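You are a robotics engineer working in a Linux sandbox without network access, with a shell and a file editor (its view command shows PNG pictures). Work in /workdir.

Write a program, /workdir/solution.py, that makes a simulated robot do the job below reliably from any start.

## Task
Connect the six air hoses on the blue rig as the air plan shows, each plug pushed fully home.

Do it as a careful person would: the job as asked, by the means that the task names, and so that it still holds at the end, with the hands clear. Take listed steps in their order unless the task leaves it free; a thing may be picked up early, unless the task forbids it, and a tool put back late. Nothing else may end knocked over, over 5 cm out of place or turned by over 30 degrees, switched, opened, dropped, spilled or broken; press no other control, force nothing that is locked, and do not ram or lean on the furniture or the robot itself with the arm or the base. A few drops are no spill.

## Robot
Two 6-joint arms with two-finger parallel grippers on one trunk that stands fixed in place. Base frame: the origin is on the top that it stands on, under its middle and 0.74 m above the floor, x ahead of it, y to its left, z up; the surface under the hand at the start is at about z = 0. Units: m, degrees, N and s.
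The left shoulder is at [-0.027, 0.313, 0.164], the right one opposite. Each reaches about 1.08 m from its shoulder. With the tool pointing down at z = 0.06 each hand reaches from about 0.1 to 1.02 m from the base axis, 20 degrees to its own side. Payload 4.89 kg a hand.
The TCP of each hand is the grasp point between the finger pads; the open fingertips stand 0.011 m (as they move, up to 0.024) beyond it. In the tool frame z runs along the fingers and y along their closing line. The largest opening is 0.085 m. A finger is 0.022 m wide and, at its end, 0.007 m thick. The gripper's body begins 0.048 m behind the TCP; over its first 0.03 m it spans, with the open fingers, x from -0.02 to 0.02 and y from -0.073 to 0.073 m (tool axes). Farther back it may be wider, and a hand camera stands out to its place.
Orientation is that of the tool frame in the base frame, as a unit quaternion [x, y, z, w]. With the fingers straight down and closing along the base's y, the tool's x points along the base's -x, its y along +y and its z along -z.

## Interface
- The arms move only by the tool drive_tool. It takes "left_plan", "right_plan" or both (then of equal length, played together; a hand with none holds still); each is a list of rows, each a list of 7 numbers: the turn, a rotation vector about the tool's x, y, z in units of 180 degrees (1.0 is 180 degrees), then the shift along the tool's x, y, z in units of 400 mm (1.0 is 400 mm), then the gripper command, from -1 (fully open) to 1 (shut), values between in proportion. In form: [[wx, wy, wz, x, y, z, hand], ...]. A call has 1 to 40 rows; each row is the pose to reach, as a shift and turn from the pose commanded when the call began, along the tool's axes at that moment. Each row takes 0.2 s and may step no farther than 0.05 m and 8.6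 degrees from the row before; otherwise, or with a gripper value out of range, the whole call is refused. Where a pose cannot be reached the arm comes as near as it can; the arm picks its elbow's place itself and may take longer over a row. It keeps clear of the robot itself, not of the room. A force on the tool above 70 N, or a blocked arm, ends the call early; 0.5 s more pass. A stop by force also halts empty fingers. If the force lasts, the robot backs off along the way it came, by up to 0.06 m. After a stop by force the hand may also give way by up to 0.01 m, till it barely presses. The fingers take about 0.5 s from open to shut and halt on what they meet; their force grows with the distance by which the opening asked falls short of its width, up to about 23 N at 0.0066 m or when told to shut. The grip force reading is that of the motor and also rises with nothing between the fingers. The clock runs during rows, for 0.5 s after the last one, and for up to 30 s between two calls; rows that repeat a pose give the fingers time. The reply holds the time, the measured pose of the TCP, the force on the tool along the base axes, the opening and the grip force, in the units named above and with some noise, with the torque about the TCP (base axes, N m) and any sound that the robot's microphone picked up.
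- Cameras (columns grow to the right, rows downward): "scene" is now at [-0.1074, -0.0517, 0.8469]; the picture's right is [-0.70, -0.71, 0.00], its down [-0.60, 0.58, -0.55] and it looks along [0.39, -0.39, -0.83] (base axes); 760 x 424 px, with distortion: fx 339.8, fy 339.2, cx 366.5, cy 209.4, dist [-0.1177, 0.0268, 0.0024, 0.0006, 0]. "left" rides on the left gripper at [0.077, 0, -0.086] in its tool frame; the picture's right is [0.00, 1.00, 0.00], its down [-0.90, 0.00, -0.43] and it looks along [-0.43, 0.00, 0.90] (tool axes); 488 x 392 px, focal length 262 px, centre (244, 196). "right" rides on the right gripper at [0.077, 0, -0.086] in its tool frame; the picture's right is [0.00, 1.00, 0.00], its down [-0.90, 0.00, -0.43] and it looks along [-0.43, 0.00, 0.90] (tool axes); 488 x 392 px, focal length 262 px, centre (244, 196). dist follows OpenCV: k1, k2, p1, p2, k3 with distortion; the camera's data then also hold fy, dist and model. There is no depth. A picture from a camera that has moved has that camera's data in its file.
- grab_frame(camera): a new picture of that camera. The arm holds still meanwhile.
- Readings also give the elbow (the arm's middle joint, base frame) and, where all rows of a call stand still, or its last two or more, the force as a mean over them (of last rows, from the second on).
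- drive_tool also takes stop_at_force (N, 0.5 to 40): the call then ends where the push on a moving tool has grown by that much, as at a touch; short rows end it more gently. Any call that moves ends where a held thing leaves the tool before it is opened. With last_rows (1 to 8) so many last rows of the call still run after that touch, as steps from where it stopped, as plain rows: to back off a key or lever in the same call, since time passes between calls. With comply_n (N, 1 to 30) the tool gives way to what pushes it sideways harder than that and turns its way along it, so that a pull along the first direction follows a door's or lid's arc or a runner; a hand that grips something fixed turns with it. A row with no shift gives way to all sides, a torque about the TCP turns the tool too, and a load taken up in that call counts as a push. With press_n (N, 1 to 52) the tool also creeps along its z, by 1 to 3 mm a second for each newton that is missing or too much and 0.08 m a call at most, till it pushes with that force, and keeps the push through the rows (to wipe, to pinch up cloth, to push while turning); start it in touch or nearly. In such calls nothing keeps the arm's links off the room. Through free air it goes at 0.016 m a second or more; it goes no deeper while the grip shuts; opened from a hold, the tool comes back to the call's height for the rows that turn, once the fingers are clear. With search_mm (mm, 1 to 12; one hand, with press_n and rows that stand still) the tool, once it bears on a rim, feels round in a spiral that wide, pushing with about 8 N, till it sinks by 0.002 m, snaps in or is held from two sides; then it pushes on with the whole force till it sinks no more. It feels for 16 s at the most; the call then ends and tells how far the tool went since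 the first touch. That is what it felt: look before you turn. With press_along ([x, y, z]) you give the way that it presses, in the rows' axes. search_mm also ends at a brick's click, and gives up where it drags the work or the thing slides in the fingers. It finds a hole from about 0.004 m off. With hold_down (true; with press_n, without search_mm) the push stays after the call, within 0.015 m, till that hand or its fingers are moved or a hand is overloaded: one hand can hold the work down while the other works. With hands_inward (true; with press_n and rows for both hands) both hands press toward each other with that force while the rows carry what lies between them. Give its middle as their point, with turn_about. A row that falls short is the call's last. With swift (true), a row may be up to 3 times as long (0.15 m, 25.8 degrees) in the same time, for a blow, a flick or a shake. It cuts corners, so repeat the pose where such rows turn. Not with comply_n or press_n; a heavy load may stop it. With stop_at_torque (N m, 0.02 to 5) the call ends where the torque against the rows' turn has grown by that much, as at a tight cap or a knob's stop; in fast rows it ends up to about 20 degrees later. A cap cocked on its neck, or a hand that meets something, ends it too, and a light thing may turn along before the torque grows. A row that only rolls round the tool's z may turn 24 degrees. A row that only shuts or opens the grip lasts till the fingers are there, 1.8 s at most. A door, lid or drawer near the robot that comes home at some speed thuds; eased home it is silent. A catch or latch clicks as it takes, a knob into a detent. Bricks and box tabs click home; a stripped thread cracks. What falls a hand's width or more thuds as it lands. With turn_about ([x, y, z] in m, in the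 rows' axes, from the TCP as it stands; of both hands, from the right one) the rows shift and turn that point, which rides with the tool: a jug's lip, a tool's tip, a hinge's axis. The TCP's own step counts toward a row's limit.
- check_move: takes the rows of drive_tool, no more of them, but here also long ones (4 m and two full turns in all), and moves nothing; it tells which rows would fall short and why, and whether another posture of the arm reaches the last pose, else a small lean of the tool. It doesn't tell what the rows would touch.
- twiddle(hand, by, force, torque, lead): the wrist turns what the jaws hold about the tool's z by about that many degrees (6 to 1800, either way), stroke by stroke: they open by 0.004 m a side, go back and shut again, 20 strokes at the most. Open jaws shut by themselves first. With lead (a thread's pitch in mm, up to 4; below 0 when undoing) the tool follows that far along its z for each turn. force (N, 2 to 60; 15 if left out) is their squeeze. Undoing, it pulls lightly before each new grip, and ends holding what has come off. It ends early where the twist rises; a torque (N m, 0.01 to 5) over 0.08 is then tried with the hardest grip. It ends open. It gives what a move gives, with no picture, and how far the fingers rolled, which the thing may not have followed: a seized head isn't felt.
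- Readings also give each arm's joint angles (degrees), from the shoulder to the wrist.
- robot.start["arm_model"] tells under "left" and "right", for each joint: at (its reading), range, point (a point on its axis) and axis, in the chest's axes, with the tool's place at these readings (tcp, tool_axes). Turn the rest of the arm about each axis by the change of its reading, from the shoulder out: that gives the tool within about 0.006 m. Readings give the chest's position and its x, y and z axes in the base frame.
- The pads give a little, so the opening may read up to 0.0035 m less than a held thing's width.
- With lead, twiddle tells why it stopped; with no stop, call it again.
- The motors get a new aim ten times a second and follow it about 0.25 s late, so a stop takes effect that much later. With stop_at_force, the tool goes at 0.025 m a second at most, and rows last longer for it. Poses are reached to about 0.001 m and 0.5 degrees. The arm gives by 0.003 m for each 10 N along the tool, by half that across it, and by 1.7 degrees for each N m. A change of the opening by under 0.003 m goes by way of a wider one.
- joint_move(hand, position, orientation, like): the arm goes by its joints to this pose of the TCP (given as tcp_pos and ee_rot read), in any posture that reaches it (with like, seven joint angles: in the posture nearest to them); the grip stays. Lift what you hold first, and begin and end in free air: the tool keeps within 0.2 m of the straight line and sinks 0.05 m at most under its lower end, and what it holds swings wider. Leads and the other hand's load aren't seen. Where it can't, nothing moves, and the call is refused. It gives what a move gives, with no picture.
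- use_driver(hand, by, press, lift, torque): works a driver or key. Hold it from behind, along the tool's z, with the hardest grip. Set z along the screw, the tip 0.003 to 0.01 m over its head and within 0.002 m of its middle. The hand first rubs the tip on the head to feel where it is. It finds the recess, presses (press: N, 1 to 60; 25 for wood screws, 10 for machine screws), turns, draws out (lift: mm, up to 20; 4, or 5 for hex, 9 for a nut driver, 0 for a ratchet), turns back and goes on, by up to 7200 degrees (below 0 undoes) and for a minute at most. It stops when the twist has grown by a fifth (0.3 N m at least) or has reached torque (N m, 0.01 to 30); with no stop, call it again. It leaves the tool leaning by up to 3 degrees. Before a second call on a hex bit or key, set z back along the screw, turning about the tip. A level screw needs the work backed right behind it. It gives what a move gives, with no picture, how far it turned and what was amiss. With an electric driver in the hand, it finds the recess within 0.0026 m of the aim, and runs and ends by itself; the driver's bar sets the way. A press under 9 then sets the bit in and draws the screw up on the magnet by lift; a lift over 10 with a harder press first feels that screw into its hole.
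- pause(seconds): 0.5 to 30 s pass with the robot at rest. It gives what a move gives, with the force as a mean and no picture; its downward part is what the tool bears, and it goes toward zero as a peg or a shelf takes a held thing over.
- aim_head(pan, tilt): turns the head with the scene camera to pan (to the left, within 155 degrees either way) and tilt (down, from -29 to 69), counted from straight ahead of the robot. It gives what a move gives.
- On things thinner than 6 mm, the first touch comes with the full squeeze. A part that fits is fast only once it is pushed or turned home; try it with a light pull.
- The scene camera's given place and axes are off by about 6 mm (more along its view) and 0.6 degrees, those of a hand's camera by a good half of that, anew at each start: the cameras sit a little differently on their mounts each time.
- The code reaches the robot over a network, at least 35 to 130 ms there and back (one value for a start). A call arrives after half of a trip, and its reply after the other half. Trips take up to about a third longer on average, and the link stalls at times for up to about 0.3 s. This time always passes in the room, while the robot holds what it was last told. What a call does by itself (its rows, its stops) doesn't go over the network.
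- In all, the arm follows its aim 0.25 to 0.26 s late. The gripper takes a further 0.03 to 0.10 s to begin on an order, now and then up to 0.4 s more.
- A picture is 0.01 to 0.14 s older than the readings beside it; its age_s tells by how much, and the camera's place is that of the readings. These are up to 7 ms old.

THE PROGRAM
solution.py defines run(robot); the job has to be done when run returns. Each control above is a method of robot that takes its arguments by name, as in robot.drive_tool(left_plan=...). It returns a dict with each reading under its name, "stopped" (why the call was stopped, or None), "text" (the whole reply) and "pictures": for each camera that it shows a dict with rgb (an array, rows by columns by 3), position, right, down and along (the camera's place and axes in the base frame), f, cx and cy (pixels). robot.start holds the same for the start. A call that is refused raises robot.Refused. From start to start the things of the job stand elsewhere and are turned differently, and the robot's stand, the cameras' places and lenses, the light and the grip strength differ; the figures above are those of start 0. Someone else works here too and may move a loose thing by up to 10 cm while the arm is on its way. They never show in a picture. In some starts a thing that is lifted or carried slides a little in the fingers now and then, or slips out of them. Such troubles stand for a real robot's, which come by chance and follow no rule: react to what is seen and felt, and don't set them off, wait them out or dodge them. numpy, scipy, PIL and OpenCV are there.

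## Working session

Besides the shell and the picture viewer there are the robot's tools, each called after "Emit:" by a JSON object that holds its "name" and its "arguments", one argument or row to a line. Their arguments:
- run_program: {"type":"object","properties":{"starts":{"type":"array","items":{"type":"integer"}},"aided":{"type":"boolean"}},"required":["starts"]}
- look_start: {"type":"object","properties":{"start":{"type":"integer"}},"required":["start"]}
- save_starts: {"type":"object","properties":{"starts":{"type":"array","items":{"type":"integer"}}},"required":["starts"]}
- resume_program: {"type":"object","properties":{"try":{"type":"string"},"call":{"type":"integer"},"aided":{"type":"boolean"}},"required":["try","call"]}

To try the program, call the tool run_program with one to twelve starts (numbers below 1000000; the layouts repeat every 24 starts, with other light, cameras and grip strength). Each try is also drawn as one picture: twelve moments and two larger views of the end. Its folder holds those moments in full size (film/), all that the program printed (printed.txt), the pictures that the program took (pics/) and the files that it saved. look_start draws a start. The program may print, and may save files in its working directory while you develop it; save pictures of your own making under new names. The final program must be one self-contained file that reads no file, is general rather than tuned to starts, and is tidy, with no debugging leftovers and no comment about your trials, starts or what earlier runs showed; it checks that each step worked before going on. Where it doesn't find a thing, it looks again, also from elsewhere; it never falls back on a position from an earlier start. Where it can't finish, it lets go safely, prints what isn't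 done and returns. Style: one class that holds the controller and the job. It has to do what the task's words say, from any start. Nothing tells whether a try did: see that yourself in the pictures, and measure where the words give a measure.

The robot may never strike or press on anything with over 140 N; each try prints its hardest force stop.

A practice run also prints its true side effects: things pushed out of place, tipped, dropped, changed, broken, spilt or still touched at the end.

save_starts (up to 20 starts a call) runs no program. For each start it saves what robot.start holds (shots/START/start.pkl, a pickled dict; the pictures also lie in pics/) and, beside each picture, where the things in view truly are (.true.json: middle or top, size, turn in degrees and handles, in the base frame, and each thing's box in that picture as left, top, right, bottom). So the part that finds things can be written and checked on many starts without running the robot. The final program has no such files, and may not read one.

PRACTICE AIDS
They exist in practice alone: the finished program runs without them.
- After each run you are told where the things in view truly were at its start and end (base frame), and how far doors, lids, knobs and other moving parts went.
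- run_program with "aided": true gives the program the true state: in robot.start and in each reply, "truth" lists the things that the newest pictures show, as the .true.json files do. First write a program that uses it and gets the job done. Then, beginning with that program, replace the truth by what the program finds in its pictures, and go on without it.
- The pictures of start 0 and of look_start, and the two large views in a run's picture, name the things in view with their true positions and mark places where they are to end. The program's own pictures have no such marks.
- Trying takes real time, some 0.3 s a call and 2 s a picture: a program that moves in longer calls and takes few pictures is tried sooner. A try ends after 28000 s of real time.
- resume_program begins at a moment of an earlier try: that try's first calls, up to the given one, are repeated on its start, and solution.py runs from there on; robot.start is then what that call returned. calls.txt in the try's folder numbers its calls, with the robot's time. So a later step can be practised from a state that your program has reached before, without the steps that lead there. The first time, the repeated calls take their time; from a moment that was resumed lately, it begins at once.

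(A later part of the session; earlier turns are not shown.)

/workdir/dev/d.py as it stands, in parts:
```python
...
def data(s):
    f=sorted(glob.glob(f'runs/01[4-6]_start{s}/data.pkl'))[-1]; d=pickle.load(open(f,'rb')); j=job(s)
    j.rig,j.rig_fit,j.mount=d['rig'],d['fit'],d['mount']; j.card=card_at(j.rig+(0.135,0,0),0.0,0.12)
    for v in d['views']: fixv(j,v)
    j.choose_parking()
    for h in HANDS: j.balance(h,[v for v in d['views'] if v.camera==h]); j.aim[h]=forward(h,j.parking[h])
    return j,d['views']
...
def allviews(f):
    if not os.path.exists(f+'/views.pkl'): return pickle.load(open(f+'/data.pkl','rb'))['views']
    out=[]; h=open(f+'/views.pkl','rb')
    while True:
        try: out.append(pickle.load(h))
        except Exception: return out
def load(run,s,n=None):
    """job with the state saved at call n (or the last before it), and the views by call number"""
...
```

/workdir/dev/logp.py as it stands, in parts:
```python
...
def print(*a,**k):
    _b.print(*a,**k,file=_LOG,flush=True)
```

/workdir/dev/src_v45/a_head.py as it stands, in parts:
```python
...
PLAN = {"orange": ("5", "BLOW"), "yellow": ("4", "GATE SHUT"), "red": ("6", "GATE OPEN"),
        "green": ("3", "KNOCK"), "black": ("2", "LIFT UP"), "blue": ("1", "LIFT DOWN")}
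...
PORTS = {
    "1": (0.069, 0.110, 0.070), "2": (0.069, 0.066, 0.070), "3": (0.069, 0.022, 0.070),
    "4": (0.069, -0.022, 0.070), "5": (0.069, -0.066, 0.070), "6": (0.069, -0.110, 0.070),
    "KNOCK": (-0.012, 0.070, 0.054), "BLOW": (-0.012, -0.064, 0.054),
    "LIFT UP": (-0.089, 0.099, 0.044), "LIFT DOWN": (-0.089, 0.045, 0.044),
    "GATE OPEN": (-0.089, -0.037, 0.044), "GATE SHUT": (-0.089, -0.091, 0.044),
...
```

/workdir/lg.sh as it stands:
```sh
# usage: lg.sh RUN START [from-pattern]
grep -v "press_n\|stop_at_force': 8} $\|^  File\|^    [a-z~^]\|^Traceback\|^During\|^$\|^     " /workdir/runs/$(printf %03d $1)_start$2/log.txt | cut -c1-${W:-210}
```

Emit:
{"name": "run_program", "arguments": {
  "starts": [24,27,32,36,46,47,39,43,44,42,40,34],
  "aided": true
}}

```text
start 24: the program ran to its end; ended at 1833 s after 556 calls; force stops 1, the hardest at 88 N; side effects: none; picture: runs/045_start24/film.png
truly, at the start (base frame, m): blue air hose middle [0.415, -0.853, 0.008]; blue hose plug middle [0.305, -0.837, 0.008], turned -88.0 degrees; blue hose plug middle [0.31, -0.879, 0.007], turned -88.0 degrees; black air hose middle [0.412, -0.353, 0.004]; black hose plug middle [0.306, -0.326, 0.007], turned -92.0 degrees; black hose plug middle [0.304, -0.372, 0.007], turned -92.0 degrees; green air hose middle [0.285, -0.188, 0.004]; green hose plug middle [0.178, -0.167, 0.007], turned -89.0 degrees; green hose plug middle [0.179, -0.213, 0.007], turned -89.0 degrees; yellow air hose middle [0.278, -0.849, 0.007]; yellow hose plug middle [0.172, -0.833, 0.007], turned -56.0 degrees; yellow hose plug middle [0.199, -0.872, 0.007], turned -54.0 degrees; orange air hose middle [0.401, -0.817, 0.006]; orange hose plug middle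 [0.309, -0.759, 0.007], turned -110.0 degrees; orange hose plug middle [0.296, -0.788, 0.007], turned -117.0 degrees; red air hose middle [0.29, -0.277, 0.004]
truly, at the end (base frame, m): blue air hose middle [0.345, -0.509, 0.148]; blue hose plug middle [0.265, -0.515, 0.045], turned 73.0 degrees; blue hose plug middle [0.423, -0.45, 0.071], turned -49.0 degrees; black air hose middle [0.329, -0.494, 0.143]; black hose plug middle [0.423, -0.494, 0.071], turned 133.0 degrees; green air hose middle [0.384, -0.476, 0.116]; green hose plug middle [0.342, -0.49, 0.055], turned -66.0 degrees; green hose plug middle [0.423, -0.538, 0.071], turned 8.0 degrees; yellow air hose middle [0.362, -0.629, 0.128]; yellow hose plug middle [0.265, -0.651, 0.045], turned 23.0 degrees; yellow hose plug middle [0.423, -0.582, 0.071], turned -34.0 degrees; orange air hose middle [0.377, -0.635, 0.168]; orange hose plug middle [0.342, -0.624, 0.055], turned -24.0 degrees; orange hose plug middle [0.423, -0.626, 0.071], turned -1.0 degrees; red air hose middle [0.334, -0.64, 0.154]; red hose plug middle [0.423, -0.67, 0.071], turned -55.0 degrees
the blue hose was missed; trying again
no free way for the right arm; it stays where it is
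all six hoses are connected

start 27: the program ran to its end; ended at 1744 s after 560 calls; force stops 0; side effects: none; picture: runs/045_start27/film.png
truly, at the start (base frame, m): blue air hose middle [0.305, -0.674, 0.004]; blue hose plug middle [0.204, -0.631, 0.007], turned -101.0 degrees; blue hose plug middle [0.195, -0.676, 0.007], turned -101.0 degrees; black air hose middle [0.48, -0.146, 0.007]; black hose plug middle [0.373, -0.123, 0.007], turned -90.0 degrees; black hose plug middle [0.374, -0.169, 0.007], turned -90.0 degrees; green air hose middle [0.272, 0.008, 0.008]; green hose plug middle [0.165, -0.003, 0.007], turned -73.0 degrees; green hose plug middle [0.178, -0.047, 0.007], turned -73.0 degrees; yellow air hose middle [0.389, -0.737, 0.004]; yellow hose plug middle [0.279, -0.735, 0.007], turned -79.0 degrees; yellow hose plug middle [0.288, -0.78, 0.007], turned -79.0 degrees; orange air hose middle [0.353, -0.553, 0.004]; orange hose plug middle [0.245, -0.539, 0.007], turned -85.0 degrees; orange hose plug middle [0.248, -0.585, 0.007], turned -85.0 degrees; red air hose middle [0.378, -0.011, 0.004]
truly, at the end (base frame, m): blue air hose middle [0.34, -0.289, 0.157]; blue hose plug middle [0.423, -0.25, 0.071], turned 155.0 degrees; blue hose plug middle [0.265, -0.315, 0.046], turned -145.0 degrees; black air hose middle [0.346, -0.277, 0.15]; black hose plug middle [0.265, -0.261, 0.045], turned -50.0 degrees; black hose plug middle [0.423, -0.294, 0.071], turned -44.0 degrees; green air hose middle [0.382, -0.312, 0.169]; green hose plug middle [0.423, -0.338, 0.071], turned 164.0 degrees; green hose plug middle [0.342, -0.29, 0.055], turned 161.0 degrees; yellow air hose middle [0.336, -0.415, 0.156]; yellow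 hose plug middle [0.423, -0.382, 0.071], turned 20.0 degrees; orange air hose middle [0.361, -0.423, 0.166]; orange hose plug middle [0.342, -0.424, 0.055], turned 1.0 degrees; orange hose plug middle [0.423, -0.426, 0.071], turned 19.0 degrees; red air hose middle [0.35, -0.42, 0.155]; red hose plug middle [0.265, -0.397, 0.045], turned -75.0 degrees
no way to take the offered black plug; trying again
all six hoses are connected

start 32: the program ran to its end; ended at 1932 s after 587 calls; force stops 0; side effects: none; picture: runs/045_start32/film.png
truly, at the start (base frame, m): blue air hose middle [0.427, -0.286, 0.007]; blue hose plug middle [0.319, -0.276, 0.007], turned -83.0 degrees; blue hose plug middle [0.322, -0.324, 0.007], turned -81.0 degrees; black air hose middle [0.194, 0.086, 0.043]; black hose plug middle [0.11, 0.127, 0.007], turned -104.0 degrees; black hose plug middle [0.099, 0.083, 0.007], turned -105.0 degrees; green air hose middle [0.219, 0.313, 0.004]; yellow air hose middle [0.408, -0.425, 0.004]; yellow hose plug middle [0.303, -0.395, 0.007], turned -94.0 degrees; yellow hose plug middle [0.3, -0.441, 0.007], turned -94.0 degrees; orange air hose middle [0.184, -0.139, 0.007]; orange hose plug middle [0.086, -0.084, 0.007], turned -89.0 degrees; orange hose plug middle [0.087, -0.13, 0.007], turned -89.0 degrees; red air hose middle [0.379, 0.275, 0.004]; red hose plug middle [0.27, 0.29, 0.007], turned -86.0 degrees; red hose plug middle [0.274, 0.244, 0.007], turned -86.0 degrees
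truly, at the end (base frame, m): blue air hose middle [0.288, 0.06, 0.154]; blue hose plug middle [0.373, 0.1, 0.071], turned 146.0 degrees; blue hose plug middle [0.215, 0.035, 0.045], turned 179.0 degrees; black air hose middle [0.291, 0.072, 0.129]; black hose plug middle [0.373, 0.056, 0.071], turned -151.0 degrees; black hose plug middle [0.215, 0.089, 0.045], turned 147.0 degrees; green air hose middle [0.329, 0.038, 0.168]; green hose plug middle [0.373, 0.012, 0.071], turned -167.0 degrees; green hose plug middle [0.292, 0.06, 0.055], turned 151.0 degrees; yellow air hose middle [0.289, -0.061, 0.155]; yellow hose plug middle [0.373, -0.032, 0.071], turned -138.0 degrees; yellow hose plug middle [0.215, -0.101, 0.045], turned 167.0 degrees; orange air hose middle [0.307, -0.069, 0.164]; orange hose plug middle [0.373, -0.076, 0.071], turned 163.0 degrees; orange hose plug middle [0.292, -0.074, 0.055], turned 165.0 degrees; red air hose middle [0.287, -0.077, 0.153]
the offered black plug was not seen; trying again
the offered black plug was not seen; trying again
all six hoses are connected

start 36: the program ran to its end; ended at 1985 s after 639 calls; force stops 0; side effects: none; picture: runs/045_start36/film.png
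truly, at the start (base frame, m): blue air hose middle [0.199, -0.281, 0.005]; blue hose plug middle [0.09, -0.259, 0.007], turned -88.0 degrees; blue hose plug middle [0.095, -0.318, 0.007], turned -83.0 degrees; black air hose middle [0.072, 0.14, 0.013]; black hose plug middle [0.006, 0.132, 0.007], turned -109.0 degrees; black hose plug middle [-0.008, 0.088, 0.007], turned -108.0 degrees; green air hose middle [0.29, 0.396, 0.004]; green hose plug middle [0.196, 0.452, 0.007], turned -109.0 degrees; yellow air hose middle [0.088, -0.261, 0.004]; yellow hose plug middle [-0.021, -0.272, 0.007], turned -72.0 degrees; orange air hose middle [0.313, -0.253, 0.005]; orange hose plug middle [0.218, -0.192, 0.007], turned -110.0 degrees; orange hose plug middle [0.2, -0.261, 0.013], turned -98.0 degrees; red air hose middle [0.288, 0.265, 0.009]; red hose plug middle [0.18, 0.276, 0.007], turned -83.0 degrees; red hose plug middle [0.182, 0.236, 0.007], turned -86.0 degrees
truly, at the end (base frame, m): blue air hose middle [0.191, 0.06, 0.157]; blue hose plug middle [0.273, 0.1, 0.071], turned -131.0 degrees; blue hose plug middle [0.115, 0.035, 0.045], turned -180.0 degrees; black air hose middle [0.199, 0.104, 0.109]; black hose plug middle [0.115, 0.089, 0.045], turned 137.0 degrees; black hose plug middle [0.273, 0.056, 0.071], turned -3.0 degrees; green air hose middle [0.211, 0.018, 0.123]; green hose plug middle [0.273, 0.012, 0.071], turned 157.0 degrees; green hose plug middle [0.192, 0.06, 0.055], turned 130.0 degrees; yellow air hose middle [0.195, -0.09, 0.145]; yellow hose plug middle [0.115, -0.101, 0.045], turned 107.0 degrees; yellow hose plug middle [0.273, -0.032, 0.071], turned 24.0 degrees; orange air hose middle [0.22, -0.088, 0.153]; orange hose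 plug middle [0.192, -0.074, 0.055], turned -14.0 degrees; orange hose plug middle [0.273, -0.076, 0.071], turned 7.0 degrees; red air hose middle [0.192, -0.1, 0.152]
the hose was held up on the way; trying again
the offered black plug was not seen; trying again
the blue hose slipped from the left hand; trying again
all six hoses are connected

start 46: the program ran to its end; ended at 1640 s after 505 calls; force stops 0; side effects: none; picture: runs/045_start46/film.png
truly, at the start (base frame, m): blue air hose middle [0.253, -0.599, 0.004]; blue hose plug middle [0.173, -0.524, 0.007], turned -121.0 degrees; blue hose plug middle [0.149, -0.564, 0.007], turned -121.0 degrees; black air hose middle [0.236, -0.26, 0.035]; black hose plug middle [0.149, -0.212, 0.007], turned -106.0 degrees; black hose plug middle [0.136, -0.256, 0.007], turned -107.0 degrees; green air hose middle [0.236, -0.059, 0.004]; green hose plug middle [0.148, 0.005, 0.007], turned -114.0 degrees; green hose plug middle [0.129, -0.037, 0.007], turned -114.0 degrees; yellow air hose middle [0.42, -0.849, 0.004]; yellow hose plug middle [0.338, -0.776, 0.007], turned -120.0 degrees; yellow hose plug middle [0.315, -0.816, 0.007], turned -120.0 degrees; orange air hose middle [0.469, -0.599, 0.004]; orange hose plug middle [0.369, -0.554, 0.007], turned -102.0 degrees; orange hose plug middle [0.36, -0.599, 0.007], turned -103.0 degrees; red air hose middle [0.365, -0.135, 0.004]
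truly, at the end (base frame, m): blue air hose middle [0.341, -0.287, 0.156]; blue hose plug middle [0.423, -0.25, 0.071], turned -145.0 degrees; blue hose plug middle [0.265, -0.315, 0.045], turned -179.0 degrees; black air hose middle [0.342, -0.241, 0.141]; black hose plug middle [0.423, -0.294, 0.071], turned -138.0 degrees; black hose plug middle [0.265, -0.261, 0.045], turned 167.0 degrees; green air hose middle [0.375, -0.315, 0.169]; green hose plug middle [0.342, -0.29, 0.055], turned 160.0 degrees; yellow air hose middle [0.337, -0.417, 0.156]; yellow hose plug middle [0.423, -0.382, 0.071], turned 6.0 degrees; orange air hose middle [0.367, -0.424, 0.168]; orange hose plug middle [0.342, -0.424, 0.055], turned -11.0 degrees; red air hose middle [0.353, -0.412, 0.149]; red hose plug middle [0.265, -0.397, 0.045], turned -61.0 degrees; red hose plug middle [0.423, -0.47, 0.071], turned 3.0 degrees
all six hoses are connected

start 47: the program ran to its end; ended at 2448 s after 616 calls; force stops 0; side effects: none; picture: runs/045_start47/film.png
truly, at the start (base frame, m): blue air hose middle [0.393, -0.436, 0.006]; blue hose plug middle [0.294, -0.382, 0.007], turned -106.0 degrees; blue hose plug middle [0.282, -0.456, 0.013], turned -93.0 degrees; black air hose middle [0.316, 0.098, 0.004]; black hose plug middle [0.209, 0.127, 0.007], turned -93.0 degrees; black hose plug middle [0.209, 0.078, 0.009], turned -93.0 degrees; green air hose middle [0.372, 0.321, 0.004]; green hose plug middle [0.266, 0.349, 0.007], turned -93.0 degrees; green hose plug middle [0.264, 0.303, 0.007], turned -93.0 degrees; yellow air hose middle [0.294, -0.487, 0.004]; yellow hose plug middle [0.194, -0.528, 0.007], turned -55.0 degrees; yellow hose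 plug middle [0.216, -0.565, 0.007], turned -57.0 degrees; orange air hose middle [0.204, -0.275, 0.004]; orange hose plug middle [0.092, -0.275, 0.007], turned -63.0 degrees; red air hose middle [0.131, 0.107, 0.004]; red hose plug middle [0.038, 0.166, 0.007], turned -110.0 degrees
truly, at the end (base frame, m): blue air hose middle [0.235, -0.024, 0.155]; blue hose plug middle [0.165, -0.065, 0.046], turned 4.0 degrees; blue hose plug middle [0.323, 0.0, 0.071], turned 70.0 degrees; black air hose middle [0.237, -0.049, 0.145]; black hose plug middle [0.323, -0.044, 0.071], turned 139.0 degrees; black hose plug middle [0.165, -0.011, 0.045], turned 161.0 degrees; green air hose middle [0.27, -0.078, 0.166]; green hose plug middle [0.323, -0.088, 0.071], turned 160.0 degrees; green hose plug middle [0.242, -0.04, 0.055], turned 158.0 degrees; yellow air hose middle [0.241, -0.174, 0.156]; yellow hose plug middle [0.323, -0.132, 0.071], turned -123.0 degrees; yellow hose plug middle [0.165, -0.201, 0.045], turned -171.0 degrees; orange air hose middle [0.282, -0.151, 0.155]; orange hose plug middle [0.242, -0.174, 0.055], turned 5.0 degrees; orange hose plug middle [0.323, -0.176, 0.071], turned 156.0 degrees; red air hose middle [0.234, -0.185, 0.155]
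the orange hose slipped from the right hand; trying again
no place to look from; trying again
the hose was held up on the way; trying again
all six hoses are connected

start 39: the program ran to its end; ended at 1992 s after 611 calls; force stops 0; side effects: none; picture: runs/045_start39/film.png
truly, at the start (base frame, m): blue air hose middle [0.444, -0.678, 0.004]; blue hose plug middle [0.352, -0.618, 0.007], turned -111.0 degrees; blue hose plug middle [0.336, -0.66, 0.007], turned -111.0 degrees; black air hose middle [0.453, -0.164, 0.004]; black hose plug middle [0.351, -0.127, 0.007], turned -98.0 degrees; black hose plug middle [0.344, -0.172, 0.007], turned -98.0 degrees; green air hose middle [0.422, 0.034, 0.004]; green hose plug middle [0.346, 0.113, 0.007], turned -124.0 degrees; green hose plug middle [0.32, 0.074, 0.007], turned -124.0 degrees; yellow air hose middle [0.321, -0.681, 0.004]; yellow hose plug middle [0.214, -0.663, 0.007], turned -61.0 degrees; yellow hose plug middle [0.237, -0.703, 0.007], turned -60.0 degrees; orange air hose middle [0.32, -0.555, 0.004]; orange hose plug middle [0.21, -0.555, 0.007], turned -78.0 degrees; orange hose plug middle [0.22, -0.6, 0.007], turned -78.0 degrees; red air hose middle [0.359, -0.071, 0.004]
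truly, at the end (base frame, m): blue air hose middle [0.336, -0.279, 0.155]; blue hose plug middle [0.423, -0.25, 0.071], turned -81.0 degrees; blue hose plug middle [0.265, -0.315, 0.045], turned 176.0 degrees; black air hose middle [0.341, -0.285, 0.148]; black hose plug middle [0.423, -0.294, 0.071], turned 172.0 degrees; black hose plug middle [0.265, -0.261, 0.045], turned 160.0 degrees; green air hose middle [0.376, -0.309, 0.168]; green hose plug middle [0.342, -0.29, 0.055], turned 165.0 degrees; yellow air hose middle [0.356, -0.424, 0.112]; yellow hose plug middle [0.423, -0.382, 0.071], turned -173.0 degrees; yellow hose plug middle [0.265, -0.451, 0.045], turned 31.0 degrees; orange air hose middle [0.375, -0.421, 0.169]; orange hose plug middle [0.342, -0.424, 0.055], turned 36.0 degrees; orange hose plug middle [0.423, -0.426, 0.071], turned 0.0 degrees; red air hose middle [0.337, -0.427, 0.156]; red hose plug middle [0.265, -0.397, 0.045], turned -43.0 degrees
the black hose slipped from the left hand; trying again
the offered black plug was not seen; trying again
the offered black plug was not seen; trying again
the offered black plug was not seen; trying again
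all six hoses are connected

start 43: the program ran to its end; ended at 2088 s after 614 calls; force stops 0; side effects: none; picture: runs/045_start43/film.png
truly, at the start (base frame, m): blue air hose middle [0.253, -0.579, 0.004]; blue hose plug middle [0.173, -0.5, 0.007], turned -104.0 degrees; blue hose plug middle [0.162, -0.545, 0.007], turned -104.0 degrees; black air hose middle [0.435, -0.144, 0.004]; black hose plug middle [0.328, -0.121, 0.007], turned -90.0 degrees; black hose plug middle [0.328, -0.167, 0.007], turned -90.0 degrees; green air hose middle [0.242, -0.046, 0.004]; green hose plug middle [0.138, -0.083, 0.007], turned -59.0 degrees; green hose plug middle [0.163, -0.122, 0.007], turned -58.0 degrees; yellow air hose middle [0.279, -0.708, 0.004]; yellow hose plug middle [0.174, -0.676, 0.007], turned -95.0 degrees; yellow hose plug middle [0.17, -0.722, 0.007], turned -95.0 degrees; orange air hose middle [0.414, -0.539, 0.004]; orange hose plug middle [0.304, -0.55, 0.007], turned -69.0 degrees; orange hose plug middle [0.321, -0.594, 0.008], turned -68.0 degrees; red air hose middle [0.373, -0.035, 0.005]
truly, at the end (base frame, m): blue air hose middle [0.333, -0.262, 0.141]; blue hose plug middle [0.265, -0.315, 0.045], turned 19.0 degrees; blue hose plug middle [0.423, -0.25, 0.071], turned -179.0 degrees; black air hose middle [0.342, -0.287, 0.151]; black hose plug middle [0.423, -0.294, 0.071], turned -166.0 degrees; black hose plug middle [0.265, -0.261, 0.045], turned 180.0 degrees; green air hose middle [0.384, -0.315, 0.168]; green hose plug middle [0.342, -0.29, 0.055], turned -37.0 degrees; green hose plug middle [0.423, -0.338, 0.071], turned -36.0 degrees; yellow air hose middle [0.338, -0.421, 0.156];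 yellow hose plug middle [0.265, -0.451, 0.045], turned 52.0 degrees; yellow hose plug middle [0.423, -0.382, 0.071], turned 12.0 degrees; orange air hose middle [0.392, -0.369, 0.116]; orange hose plug middle [0.342, -0.424, 0.055], turned 9.0 degrees; orange hose plug middle [0.423, -0.426, 0.071], turned 14.0 degrees; red air hose middle [0.336, -0.437, 0.156]
the green hose is not where it was; trying again
the green hose is no longer there; trying again
the green hose is no longer there; trying again
the blue hose slipped from the right hand; trying again
all six hoses are connected

start 44: the program ran to its end; ended at 1687 s after 537 calls; force stops 0; side effects: none; picture: runs/045_start44/film.png
truly, at the start (base frame, m): blue air hose middle [0.368, -0.331, 0.004]; blue hose plug middle [0.259, -0.343, 0.007], turned -72.0 degrees; blue hose plug middle [0.274, -0.386, 0.007], turned -72.0 degrees; black air hose middle [0.171, 0.099, 0.004]; black hose plug middle [0.076, 0.127, 0.007], turned -110.0 degrees; black hose plug middle [0.06, 0.084, 0.007], turned -109.0 degrees; green air hose middle [0.161, 0.223, 0.004]; green hose plug middle [0.054, 0.246, 0.007], turned -89.0 degrees; green hose plug middle [0.054, 0.2, 0.007], turned -90.0 degrees; yellow air hose middle [0.317, -0.526, 0.004]; yellow hose plug middle [0.232, -0.457, 0.007], turned -117.0 degrees; orange air hose middle [0.226, -0.258, 0.004]; red air hose middle [0.264, 0.194, 0.005]; red hose plug middle [0.179, 0.273, 0.007], turned -119.0 degrees; red hose plug middle [0.149, 0.187, 0.007], turned -100.0 degrees; air plan middle [0.494, 0.015, 0.133], turned -92.0 degrees
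truly, at the end (base frame, m): blue air hose middle [0.24, 0.006, 0.156]; blue hose plug middle [0.323, 0.05, 0.071], turned -153.0 degrees; blue hose plug middle [0.165, -0.015, 0.045], turned -138.0 degrees; black air hose middle [0.239, 0.044, 0.135]; black hose plug middle [0.323, 0.006, 0.071], turned 156.0 degrees; black hose plug middle [0.165, 0.039, 0.045], turned -45.0 degrees; green air hose middle [0.269, -0.008, 0.16]; green hose plug middle [0.242, 0.01, 0.055], turned -49.0 degrees; green hose plug middle [0.323, -0.038, 0.071], turned -68.0 degrees; yellow air hose middle [0.245, -0.124, 0.156]; yellow hose plug middle [0.323, -0.082, 0.072], turned -142.0 degrees; yellow hose plug middle [0.165, -0.151, 0.045], turned 177.0 degrees; orange air hose middle [0.269, -0.104, 0.165]; orange hose plug middle [0.242, -0.124, 0.055], turned -25.0 degrees; orange hose plug middle [0.323, -0.126, 0.071], turned 1.0 degrees; red air hose middle [0.234, -0.134, 0.156]
the green hose is not where it was; trying again
no place to look from; trying again
the offered black plug was not seen; trying again
all six hoses are connected

start 42: the program ran to its end; ended at 1823 s after 535 calls; force stops 0; side effects: none; picture: runs/045_start42/film.png
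truly, at the start (base frame, m): blue air hose middle [0.225, -0.517, 0.008]; blue hose plug middle [0.116, -0.528, 0.007], turned -69.0 degrees; blue hose plug middle [0.132, -0.572, 0.007], turned -69.0 degrees; black air hose middle [0.361, -0.175, 0.004]; black hose plug middle [0.256, -0.142, 0.007], turned -96.0 degrees; black hose plug middle [0.252, -0.188, 0.007], turned -96.0 degrees; green air hose middle [0.462, 0.165, 0.004]; green hose plug middle [0.363, 0.117, 0.007], turned -52.0 degrees; green hose plug middle [0.392, 0.08, 0.007], turned -52.0 degrees; yellow air hose middle [0.311, -0.734, 0.004]; yellow hose plug middle [0.202, -0.719, 0.007], turned -86.0 degrees; yellow hose plug middle [0.205, -0.764, 0.007], turned -86.0 degrees; orange air hose middle [0.436, -0.614, 0.004]; orange hose plug middle [0.346, -0.553, 0.007], turned -112.0 degrees; orange hose plug middle [0.328, -0.596, 0.007], turned -112.0 degrees; red air hose middle [0.332, -0.054, 0.004]
truly, at the end (base frame, m): blue air hose middle [0.339, -0.282, 0.157]; blue hose plug middle [0.265, -0.315, 0.045], turned 32.0 degrees; blue hose plug middle [0.423, -0.25, 0.071], turned -7.0 degrees; black air hose middle [0.32, -0.3, 0.142]; black hose plug middle [0.423, -0.294, 0.071], turned 175.0 degrees; black hose plug middle [0.265, -0.261, 0.045], turned 155.0 degrees; green air hose middle [0.371, -0.325, 0.167]; green hose plug middle [0.423, -0.338, 0.071], turned 151.0 degrees; green hose plug middle [0.342, -0.29, 0.055], turned 176.0 degrees; yellow air hose middle [0.339, -0.428, 0.154]; yellow hose plug middle [0.423, -0.382, 0.071], turned 16.0 degrees; orange air hose middle [0.366, -0.437, 0.166]; orange hose plug middle [0.342, -0.424, 0.055], turned 9.0 degrees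; orange hose plug middle [0.423, -0.426, 0.071], turned 14.0 degrees; red air hose middle [0.345, -0.405, 0.136]; red hose plug middle [0.265, -0.397, 0.045], turned -43.0 degrees
the blue hose was missed; trying again
all six hoses are connected

start 40: the program ran to its end; ended at 1657 s after 500 calls; force stops 0; side effects: none; picture: runs/045_start40/film.png
truly, at the start (base frame, m): blue air hose middle [0.396, -0.291, 0.004]; blue hose plug middle [0.286, -0.286, 0.007], turned -81.0 degrees; blue hose plug middle [0.293, -0.331, 0.007], turned -81.0 degrees; black air hose middle [0.246, 0.207, 0.004]; black hose plug middle [0.136, 0.189, 0.007], turned -61.0 degrees; black hose plug middle [0.159, 0.149, 0.007], turned -61.0 degrees; green air hose middle [0.27, 0.361, 0.004]; yellow air hose middle [0.194, -0.311, 0.004]; yellow hose plug middle [0.093, -0.269, 0.007], turned -100.0 degrees; orange air hose middle [0.218, -0.205, 0.004]; orange hose plug middle [0.121, -0.155, 0.007], turned -105.0 degrees; orange hose plug middle [0.109, -0.2, 0.007], turned -105.0 degrees; red air hose middle [0.348, 0.263, 0.004]; red hose plug middle [0.248, 0.308, 0.007], turned -102.0 degrees; red hose plug middle [0.239, 0.263, 0.007], turned -102.0 degrees; air plan middle [0.536, -0.028, 0.133], turned -90.0 degrees
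truly, at the end (base frame, m): blue air hose middle [0.303, 0.042, 0.15]; blue hose plug middle [0.373, 0.1, 0.071], turned 164.0 degrees; blue hose plug middle [0.215, 0.035, 0.045], turned -110.0 degrees; black air hose middle [0.283, 0.079, 0.155]; black hose plug middle [0.373, 0.056, 0.071], turned -95.0 degrees; black hose plug middle [0.215, 0.089, 0.045], turned 150.0 degrees; green air hose middle [0.315, 0.038, 0.166]; green hose plug middle [0.373, 0.012, 0.071], turned -124.0 degrees; green hose plug middle [0.292, 0.06, 0.055], turned 133.0 degrees; yellow air hose middle [0.292, -0.055, 0.153]; yellow hose plug middle [0.373, -0.032, 0.071], turned -164.0 degrees; yellow hose plug middle [0.215, -0.101, 0.045], turned -165.0 degrees; orange air hose middle [0.325, -0.06, 0.168]; orange hose plug middle [0.292, -0.074, 0.055], turned 25.0 degrees; orange hose plug middle [0.373, -0.076, 0.071], turned 32.0 degrees; red air hose middle [0.297, -0.076, 0.133]
all six hoses are connected

start 34: the program ran to its end; ended at 1763 s after 531 calls; force stops 0; side effects: none; picture: runs/045_start34/film.png
truly, at the start (base frame, m): blue air hose middle [0.22, -0.255, 0.004]; blue hose plug middle [0.117, -0.219, 0.007], turned -97.0 degrees; blue hose plug middle [0.111, -0.265, 0.007], turned -97.0 degrees; black air hose middle [0.271, 0.171, 0.004]; black hose plug middle [0.174, 0.22, 0.007], turned -105.0 degrees; black hose plug middle [0.162, 0.176, 0.007], turned -105.0 degrees; green air hose middle [0.426, 0.37, 0.004]; green hose plug middle [0.341, 0.438, 0.007], turned -117.0 degrees; green hose plug middle [0.32, 0.397, 0.007], turned -117.0 degrees; yellow air hose middle [0.322, -0.432, 0.004]; yellow hose plug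 middle [0.215, -0.411, 0.007], turned -89.0 degrees; orange air hose middle [0.191, -0.15, 0.007]; orange hose plug middle [0.109, -0.075, 0.007], turned -112.0 degrees; orange hose plug middle [0.092, -0.118, 0.007], turned -111.0 degrees; red air hose middle [0.254, 0.287, 0.004]; red hose plug middle [0.146, 0.266, 0.007], turned -91.0 degrees
truly, at the end (base frame, m): blue air hose middle [0.291, 0.06, 0.157]; blue hose plug middle [0.373, 0.1, 0.071], turned 173.0 degrees; blue hose plug middle [0.215, 0.035, 0.045], turned -168.0 degrees; black air hose middle [0.292, 0.098, 0.149]; black hose plug middle [0.373, 0.056, 0.071], turned 172.0 degrees; black hose plug middle [0.215, 0.089, 0.045], turned 155.0 degrees; green air hose middle [0.325, 0.035, 0.168]; green hose plug middle [0.373, 0.012, 0.071], turned 160.0 degrees; green hose plug middle [0.292, 0.06, 0.055], turned 98.0 degrees; yellow air hose middle [0.29, -0.072, 0.156]; yellow hose plug middle [0.373, -0.032, 0.071], turned -171.0 degrees; yellow hose plug middle [0.215, -0.101, 0.045], turned 145.0 degrees; orange air hose middle [0.338, -0.079, 0.168]; orange hose plug middle [0.292, -0.074, 0.055], turned -19.0 degrees; orange hose plug middle [0.373, -0.076, 0.071], turned -12.0 degrees; red air hose middle [0.281, -0.099, 0.152]
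the red plug did not go in; trying again
all six hoses are connected
```

```bash
cd /workdir; cat > dev/ver.py <<'E'
exec(open('dev/d.py').read())
run=int(sys.argv[1])
for f in sorted(glob.glob(f'runs/{run:03d}_start*')):
    d=pickle.load(open(f+'/data.pkl','rb')); rig=d['rig']; V=allviews(f); last={}
    for v in V:
        for t in v.truth or []:
            if t['name'].endswith('hose plug'):
                col=t['name'].split()[0]
                for k in PLAN[col]:
                    e=np.array(t['centre'])-rig-PORTS[k]
                    if np.hypot(*e[:2])<0.005 and abs(e[2])<0.03: last[k]=(v.n,round(e[2]*1000-1,1))
    late=[v.n for v in V[-8:]][0]
    print(f[5:],len(last),'max h',max(h for n,h in last.values()),'not seen lately',[k for k,(n,h) in last.items() if n<V[-4].n],flush=True)
E
python dev/ver.py 45; W=200 sh lg.sh 45 24 | tail -22; grep -h "^done" runs/045*/log.txt | cut -c1-14 | tr '\n' ' '
```

```text
045_start24 11 max h 1.0 not seen lately ['GATE OPEN']
045_start27 12 max h 1.0 not seen lately ['GATE OPEN', '6']
045_start32 12 max h -0.0 not seen lately ['GATE OPEN', '6']
045_start34 12 max h -0.0 not seen lately ['6', 'GATE OPEN']
045_start36 12 max h 1.0 not seen lately ['6', 'GATE OPEN']
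045_start39 12 max h 0.0 not seen lately ['6', 'GATE OPEN']
045_start40 12 max h -0.0 not seen lately ['GATE OPEN', '6']
045_start42 12 max h -0.0 not seen lately ['6']
045_start43 12 max h -0.0 not seen lately ['6', 'GATE OPEN']
045_start44 12 max h 1.0 not seen lately ['6', 'GATE OPEN']
045_start46 12 max h -0.0 not seen lately ['6']
045_start47 12 max h 1.0 not seen lately ['6', 'GATE OPEN']
  carry #498 c2.27 (1 of 96) ('1',) r [ 0.423 -0.447  0.17 ] [ 0.  0. -1.] l [ 0.296 -0.292  0.254] [-1.    0.06 -0.04] twist -80 (1 s)
PECK 1 r sleeve lean48 f+1 c1.29 from142 True [[-1.3, -0.3, 0.5], [0.2, -0.2, 0.4], [-3.2, 0.7, 1.6], [-3.5, 0.8, 7.8]] alpha -129/1.0
   #504 right rows 4 t 1641 F [-0.6, 0.3, 3.7] gap 0.0137 {'stop_at_force': 15} 
PRESS from 17.9 h -7.6 F 16 SNAP g13.7 | h -6.4 F 15 g13.7 True
  push_home #509 1 True (0 s)
== blue #512 t 1660
  carry #516 c1.27 (0 of 16)  l [ 0.352 -0.309  0.211] [-0.68  0.61 -0.42] twist -131 (0 s)
  find_plugs #522 blue: [ 0.3535 -0.3086  0.2114] [-0.68  0.59 -0.43] 0.90 | [ 0.372  -0.3165  0.1816] [-0.49  0.5  -0.71] 0.46 (0 s)
  sight_plug #522 [519, 522] truth [[0.354, -0.31, 0.212, 44.0, 65], [0.423, -0.45, 0.071, -49.0, 1]] (1 s)
  offer inward z -0.00 error [0.001 0.    0.   ] angle 1 2
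  take #528 r sleeve lean62 f+1 c1.19 from287 gap 0.0136 (0 s)
== blue #531 t 1728
  carry #533 c0.89 (0 of 9) ('LIFT DOWN',) r [ 0.266 -0.513  0.145] [-0.  0. -1.] twist -19 (0 s)
PECK LIFT DOWN r sleeve lean62 f+1 c1.19 from287 True [[-0.6, 0.0, 7.8]] alpha 62/1.0
   #536 right rows 4 t 1759 F [-0.7, 0.5, 4.0] gap 0.0136 {'stop_at_force': 15} 
PRESS from 17.4 h -7.1 F 19 SNAP g13.6 | h -6.9 F 16 g13.9 True
  push_home #541 LIFT DOWN True (0 s)
== inspect #544
CHECK [] views [547, 549, 552, 554] {}
  set_down #554  (0 s)
PRINT all six hoses are connected
done 3089 s {'BLOW': 'orange', '5': 'orange', 'GATE SHUT': 'yellow', '4': 'yellow', 'GATE OPEN': 'red', '6': 'red', '3': 'green', 'KNOCK': 'green', '2': 'black', 'LIFT UP': 'black', '1': 'blue', 'LIFT
done 3089 s {' done 3038 s {' done 3159 s {' done 3025 s {' done 3661 s {' done 3414 s {' done 2956 s {' done 3265 s {' done 3575 s {' done 2974 s {' done 2989 s {' done 4047 s {' 
```

View /workdir/runs/045_start24/film.png

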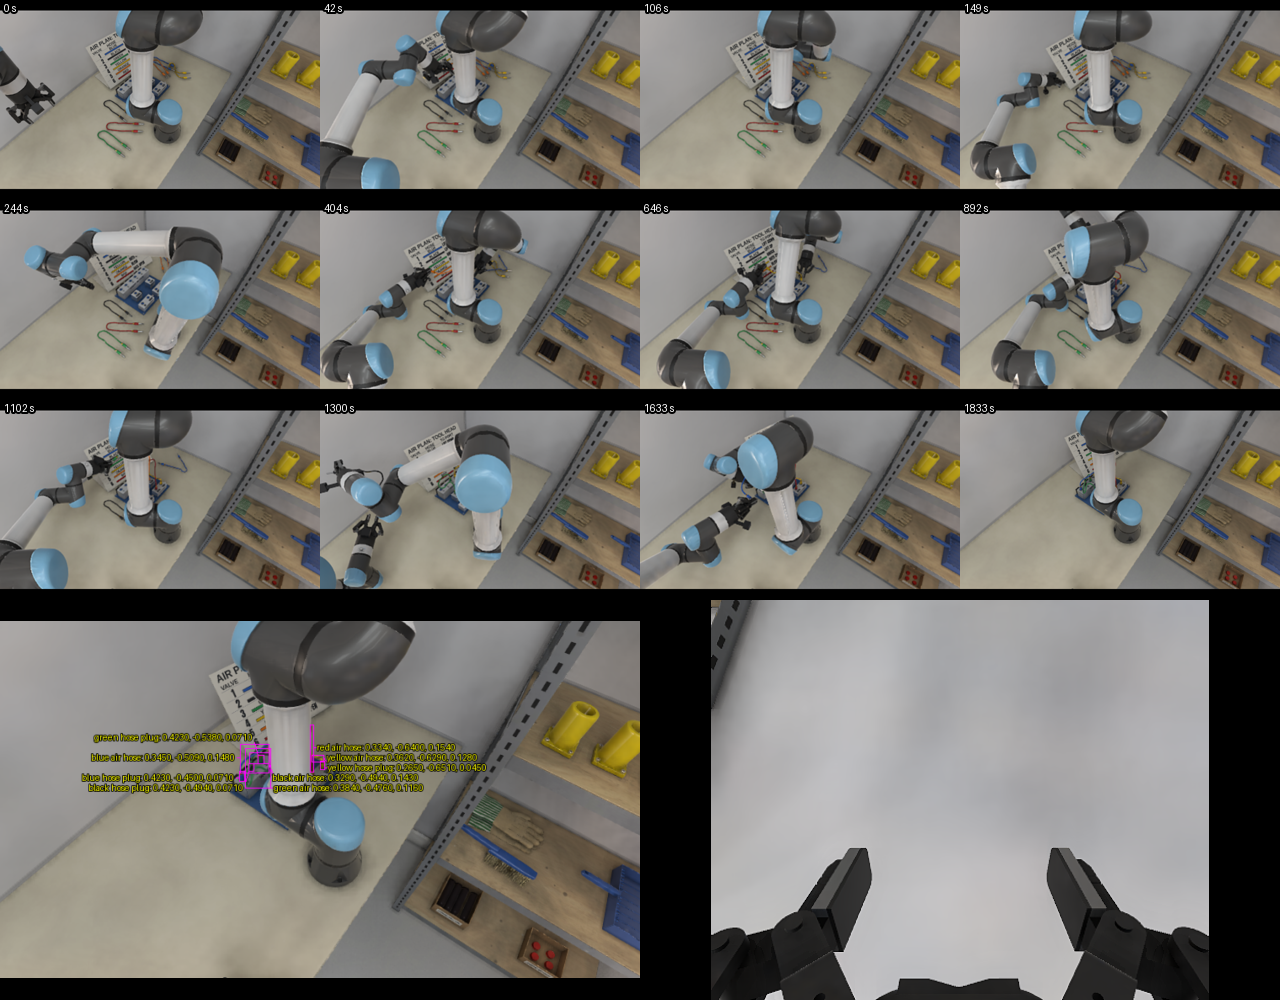

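```bash
cd /workdir; ls; wc -l src/*.py; cat b.sh; ls runs | tail -20
```

```text
b.sh
dev
lb.sh
lf.sh
lg.sh
pics
runs
shots
sm.sh
solution.py
src
start0
tmp
   393 src/a_head.py
   506 src/b_motion.py
   214 src/c_plugs.py
   414 src/d_plan.py
   680 src/e_job.py
  2207 total
cd /workdir; cat src/*.py dev/hook.py dev/${1:-r1}.py > solution.py; python3 -m pyflakes solution.py 2>/dev/null | head; python3 -c "import ast;ast.parse(open('solution.py').read())"
043_start3
043_start5
043_start8
044_start0
044_start11
044_start12
044_start3
044_start8
045_start24
045_start27
045_start32
045_start34
045_start36
045_start39
045_start40
045_start42
045_start43
045_start44
045_start46
045_start47
```

```bash
cd /workdir; grep -n -B8 -A4 "BLOCK\|no free way" runs/045_start24/log.txt | cut -c1-220 | head -80
```

```text
176-  take #417 l stem lean0 f+1 c1.33 from135 gap 0.0061 (0 s)
177-== black #417 t 1306
178-  carry #418 c1.57 (0 of 100) ('2',) r [ 0.425 -0.496  0.174] [-0. -0. -1.] l [ 0.305 -0.342  0.224] [-0.44  0.54 -0.72] twist -74 (0 s)
179-PECK 2 r sleeve lean40 f+1 c0.96 from358 True [[-0.7, 0.2, 2.5], [-0.6, 0.3, 7.7]] alpha -30/1.0
180-   #422 right rows 4 t 1340 F [-1.0, -0.2, 5.7] gap 0.014 {'stop_at_force': 15} 
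181-PRESS from 16.8 h -7.9 F 17 SNAP g14.0 | h -6.3 F 16 g14.0 True
182-  push_home #427 2 True (0 s)
183-== black #430 t 1358
184:PRINT no free way for the right arm; it stays where it is
185-  carry #431 c1.09 (0 of 16)  l [ 0.373 -0.391  0.236] [-0.82  0.19 -0.53] twist -69 (0 s)
186-  find_plugs #438 black: [ 0.3736 -0.3921  0.2371] [-0.84  0.16 -0.52] 0.69 (0 s)
187-  sight_plug #438 [434, 438] truth [[0.423, -0.494, 0.071, 133.0, 1], [0.375, -0.393, 0.237, -131.0, 57]] (1 s)
188-  offer inward z -0.49 error [ 0.    -0.001  0.001] angle 2 2
--
193-   #452 right rows 4 t 1426 F [-1.9, -0.6, 3.2] gap 0.0143 {'stop_at_force': 15} 
194-PRESS from 16.9 h -5.6 F 22 SNAP g14.3 | h -6.9 F 15 g13.9 True
195-  push_home #457 LIFT UP True (0 s)
196-== inspect #460
197-CHECK [] views [462, 464, 466, 468] {}
198-== blue #468 t 1461
199-  choose_pick #468 blue r hose lean25 f-1 c2.60 UNREADY from48 fitter right (2 s)
200-   #469 right rows 20 t 1470 F [-0.9, -0.5, -1.4] gap 0.0851  ['stopped in row 15 (right hand): the force on the tool passed']
201:BLOCK stopped in row 15 (right hand): the force on the tool passed its limit at 88 N (the readings are from after the stop); the commanded pose is now the measured one | q [-40.9  20.4  87.8 107.9 120.4 -80.6] tcp [ 
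202-  give_way #469 right side [0. 0. 0.] tool [0. 0. 0.] (0 s)
203-  find_plugs #475 blue: [ 0.341  -1.0024  0.0052] [ 0.78 -0.61 -0.11] 0.99 (0 s)
204-  sight_lying #475 truth [[0.396, -0.845, 0.007, -78.0, 90], [0.341, -1.002, 0.007, -126.0, 91]] (3 s)
205-  choose_pick #475 blue r sleeve lean48 f+1 c1.29 from142 fitter right (1 s)
```

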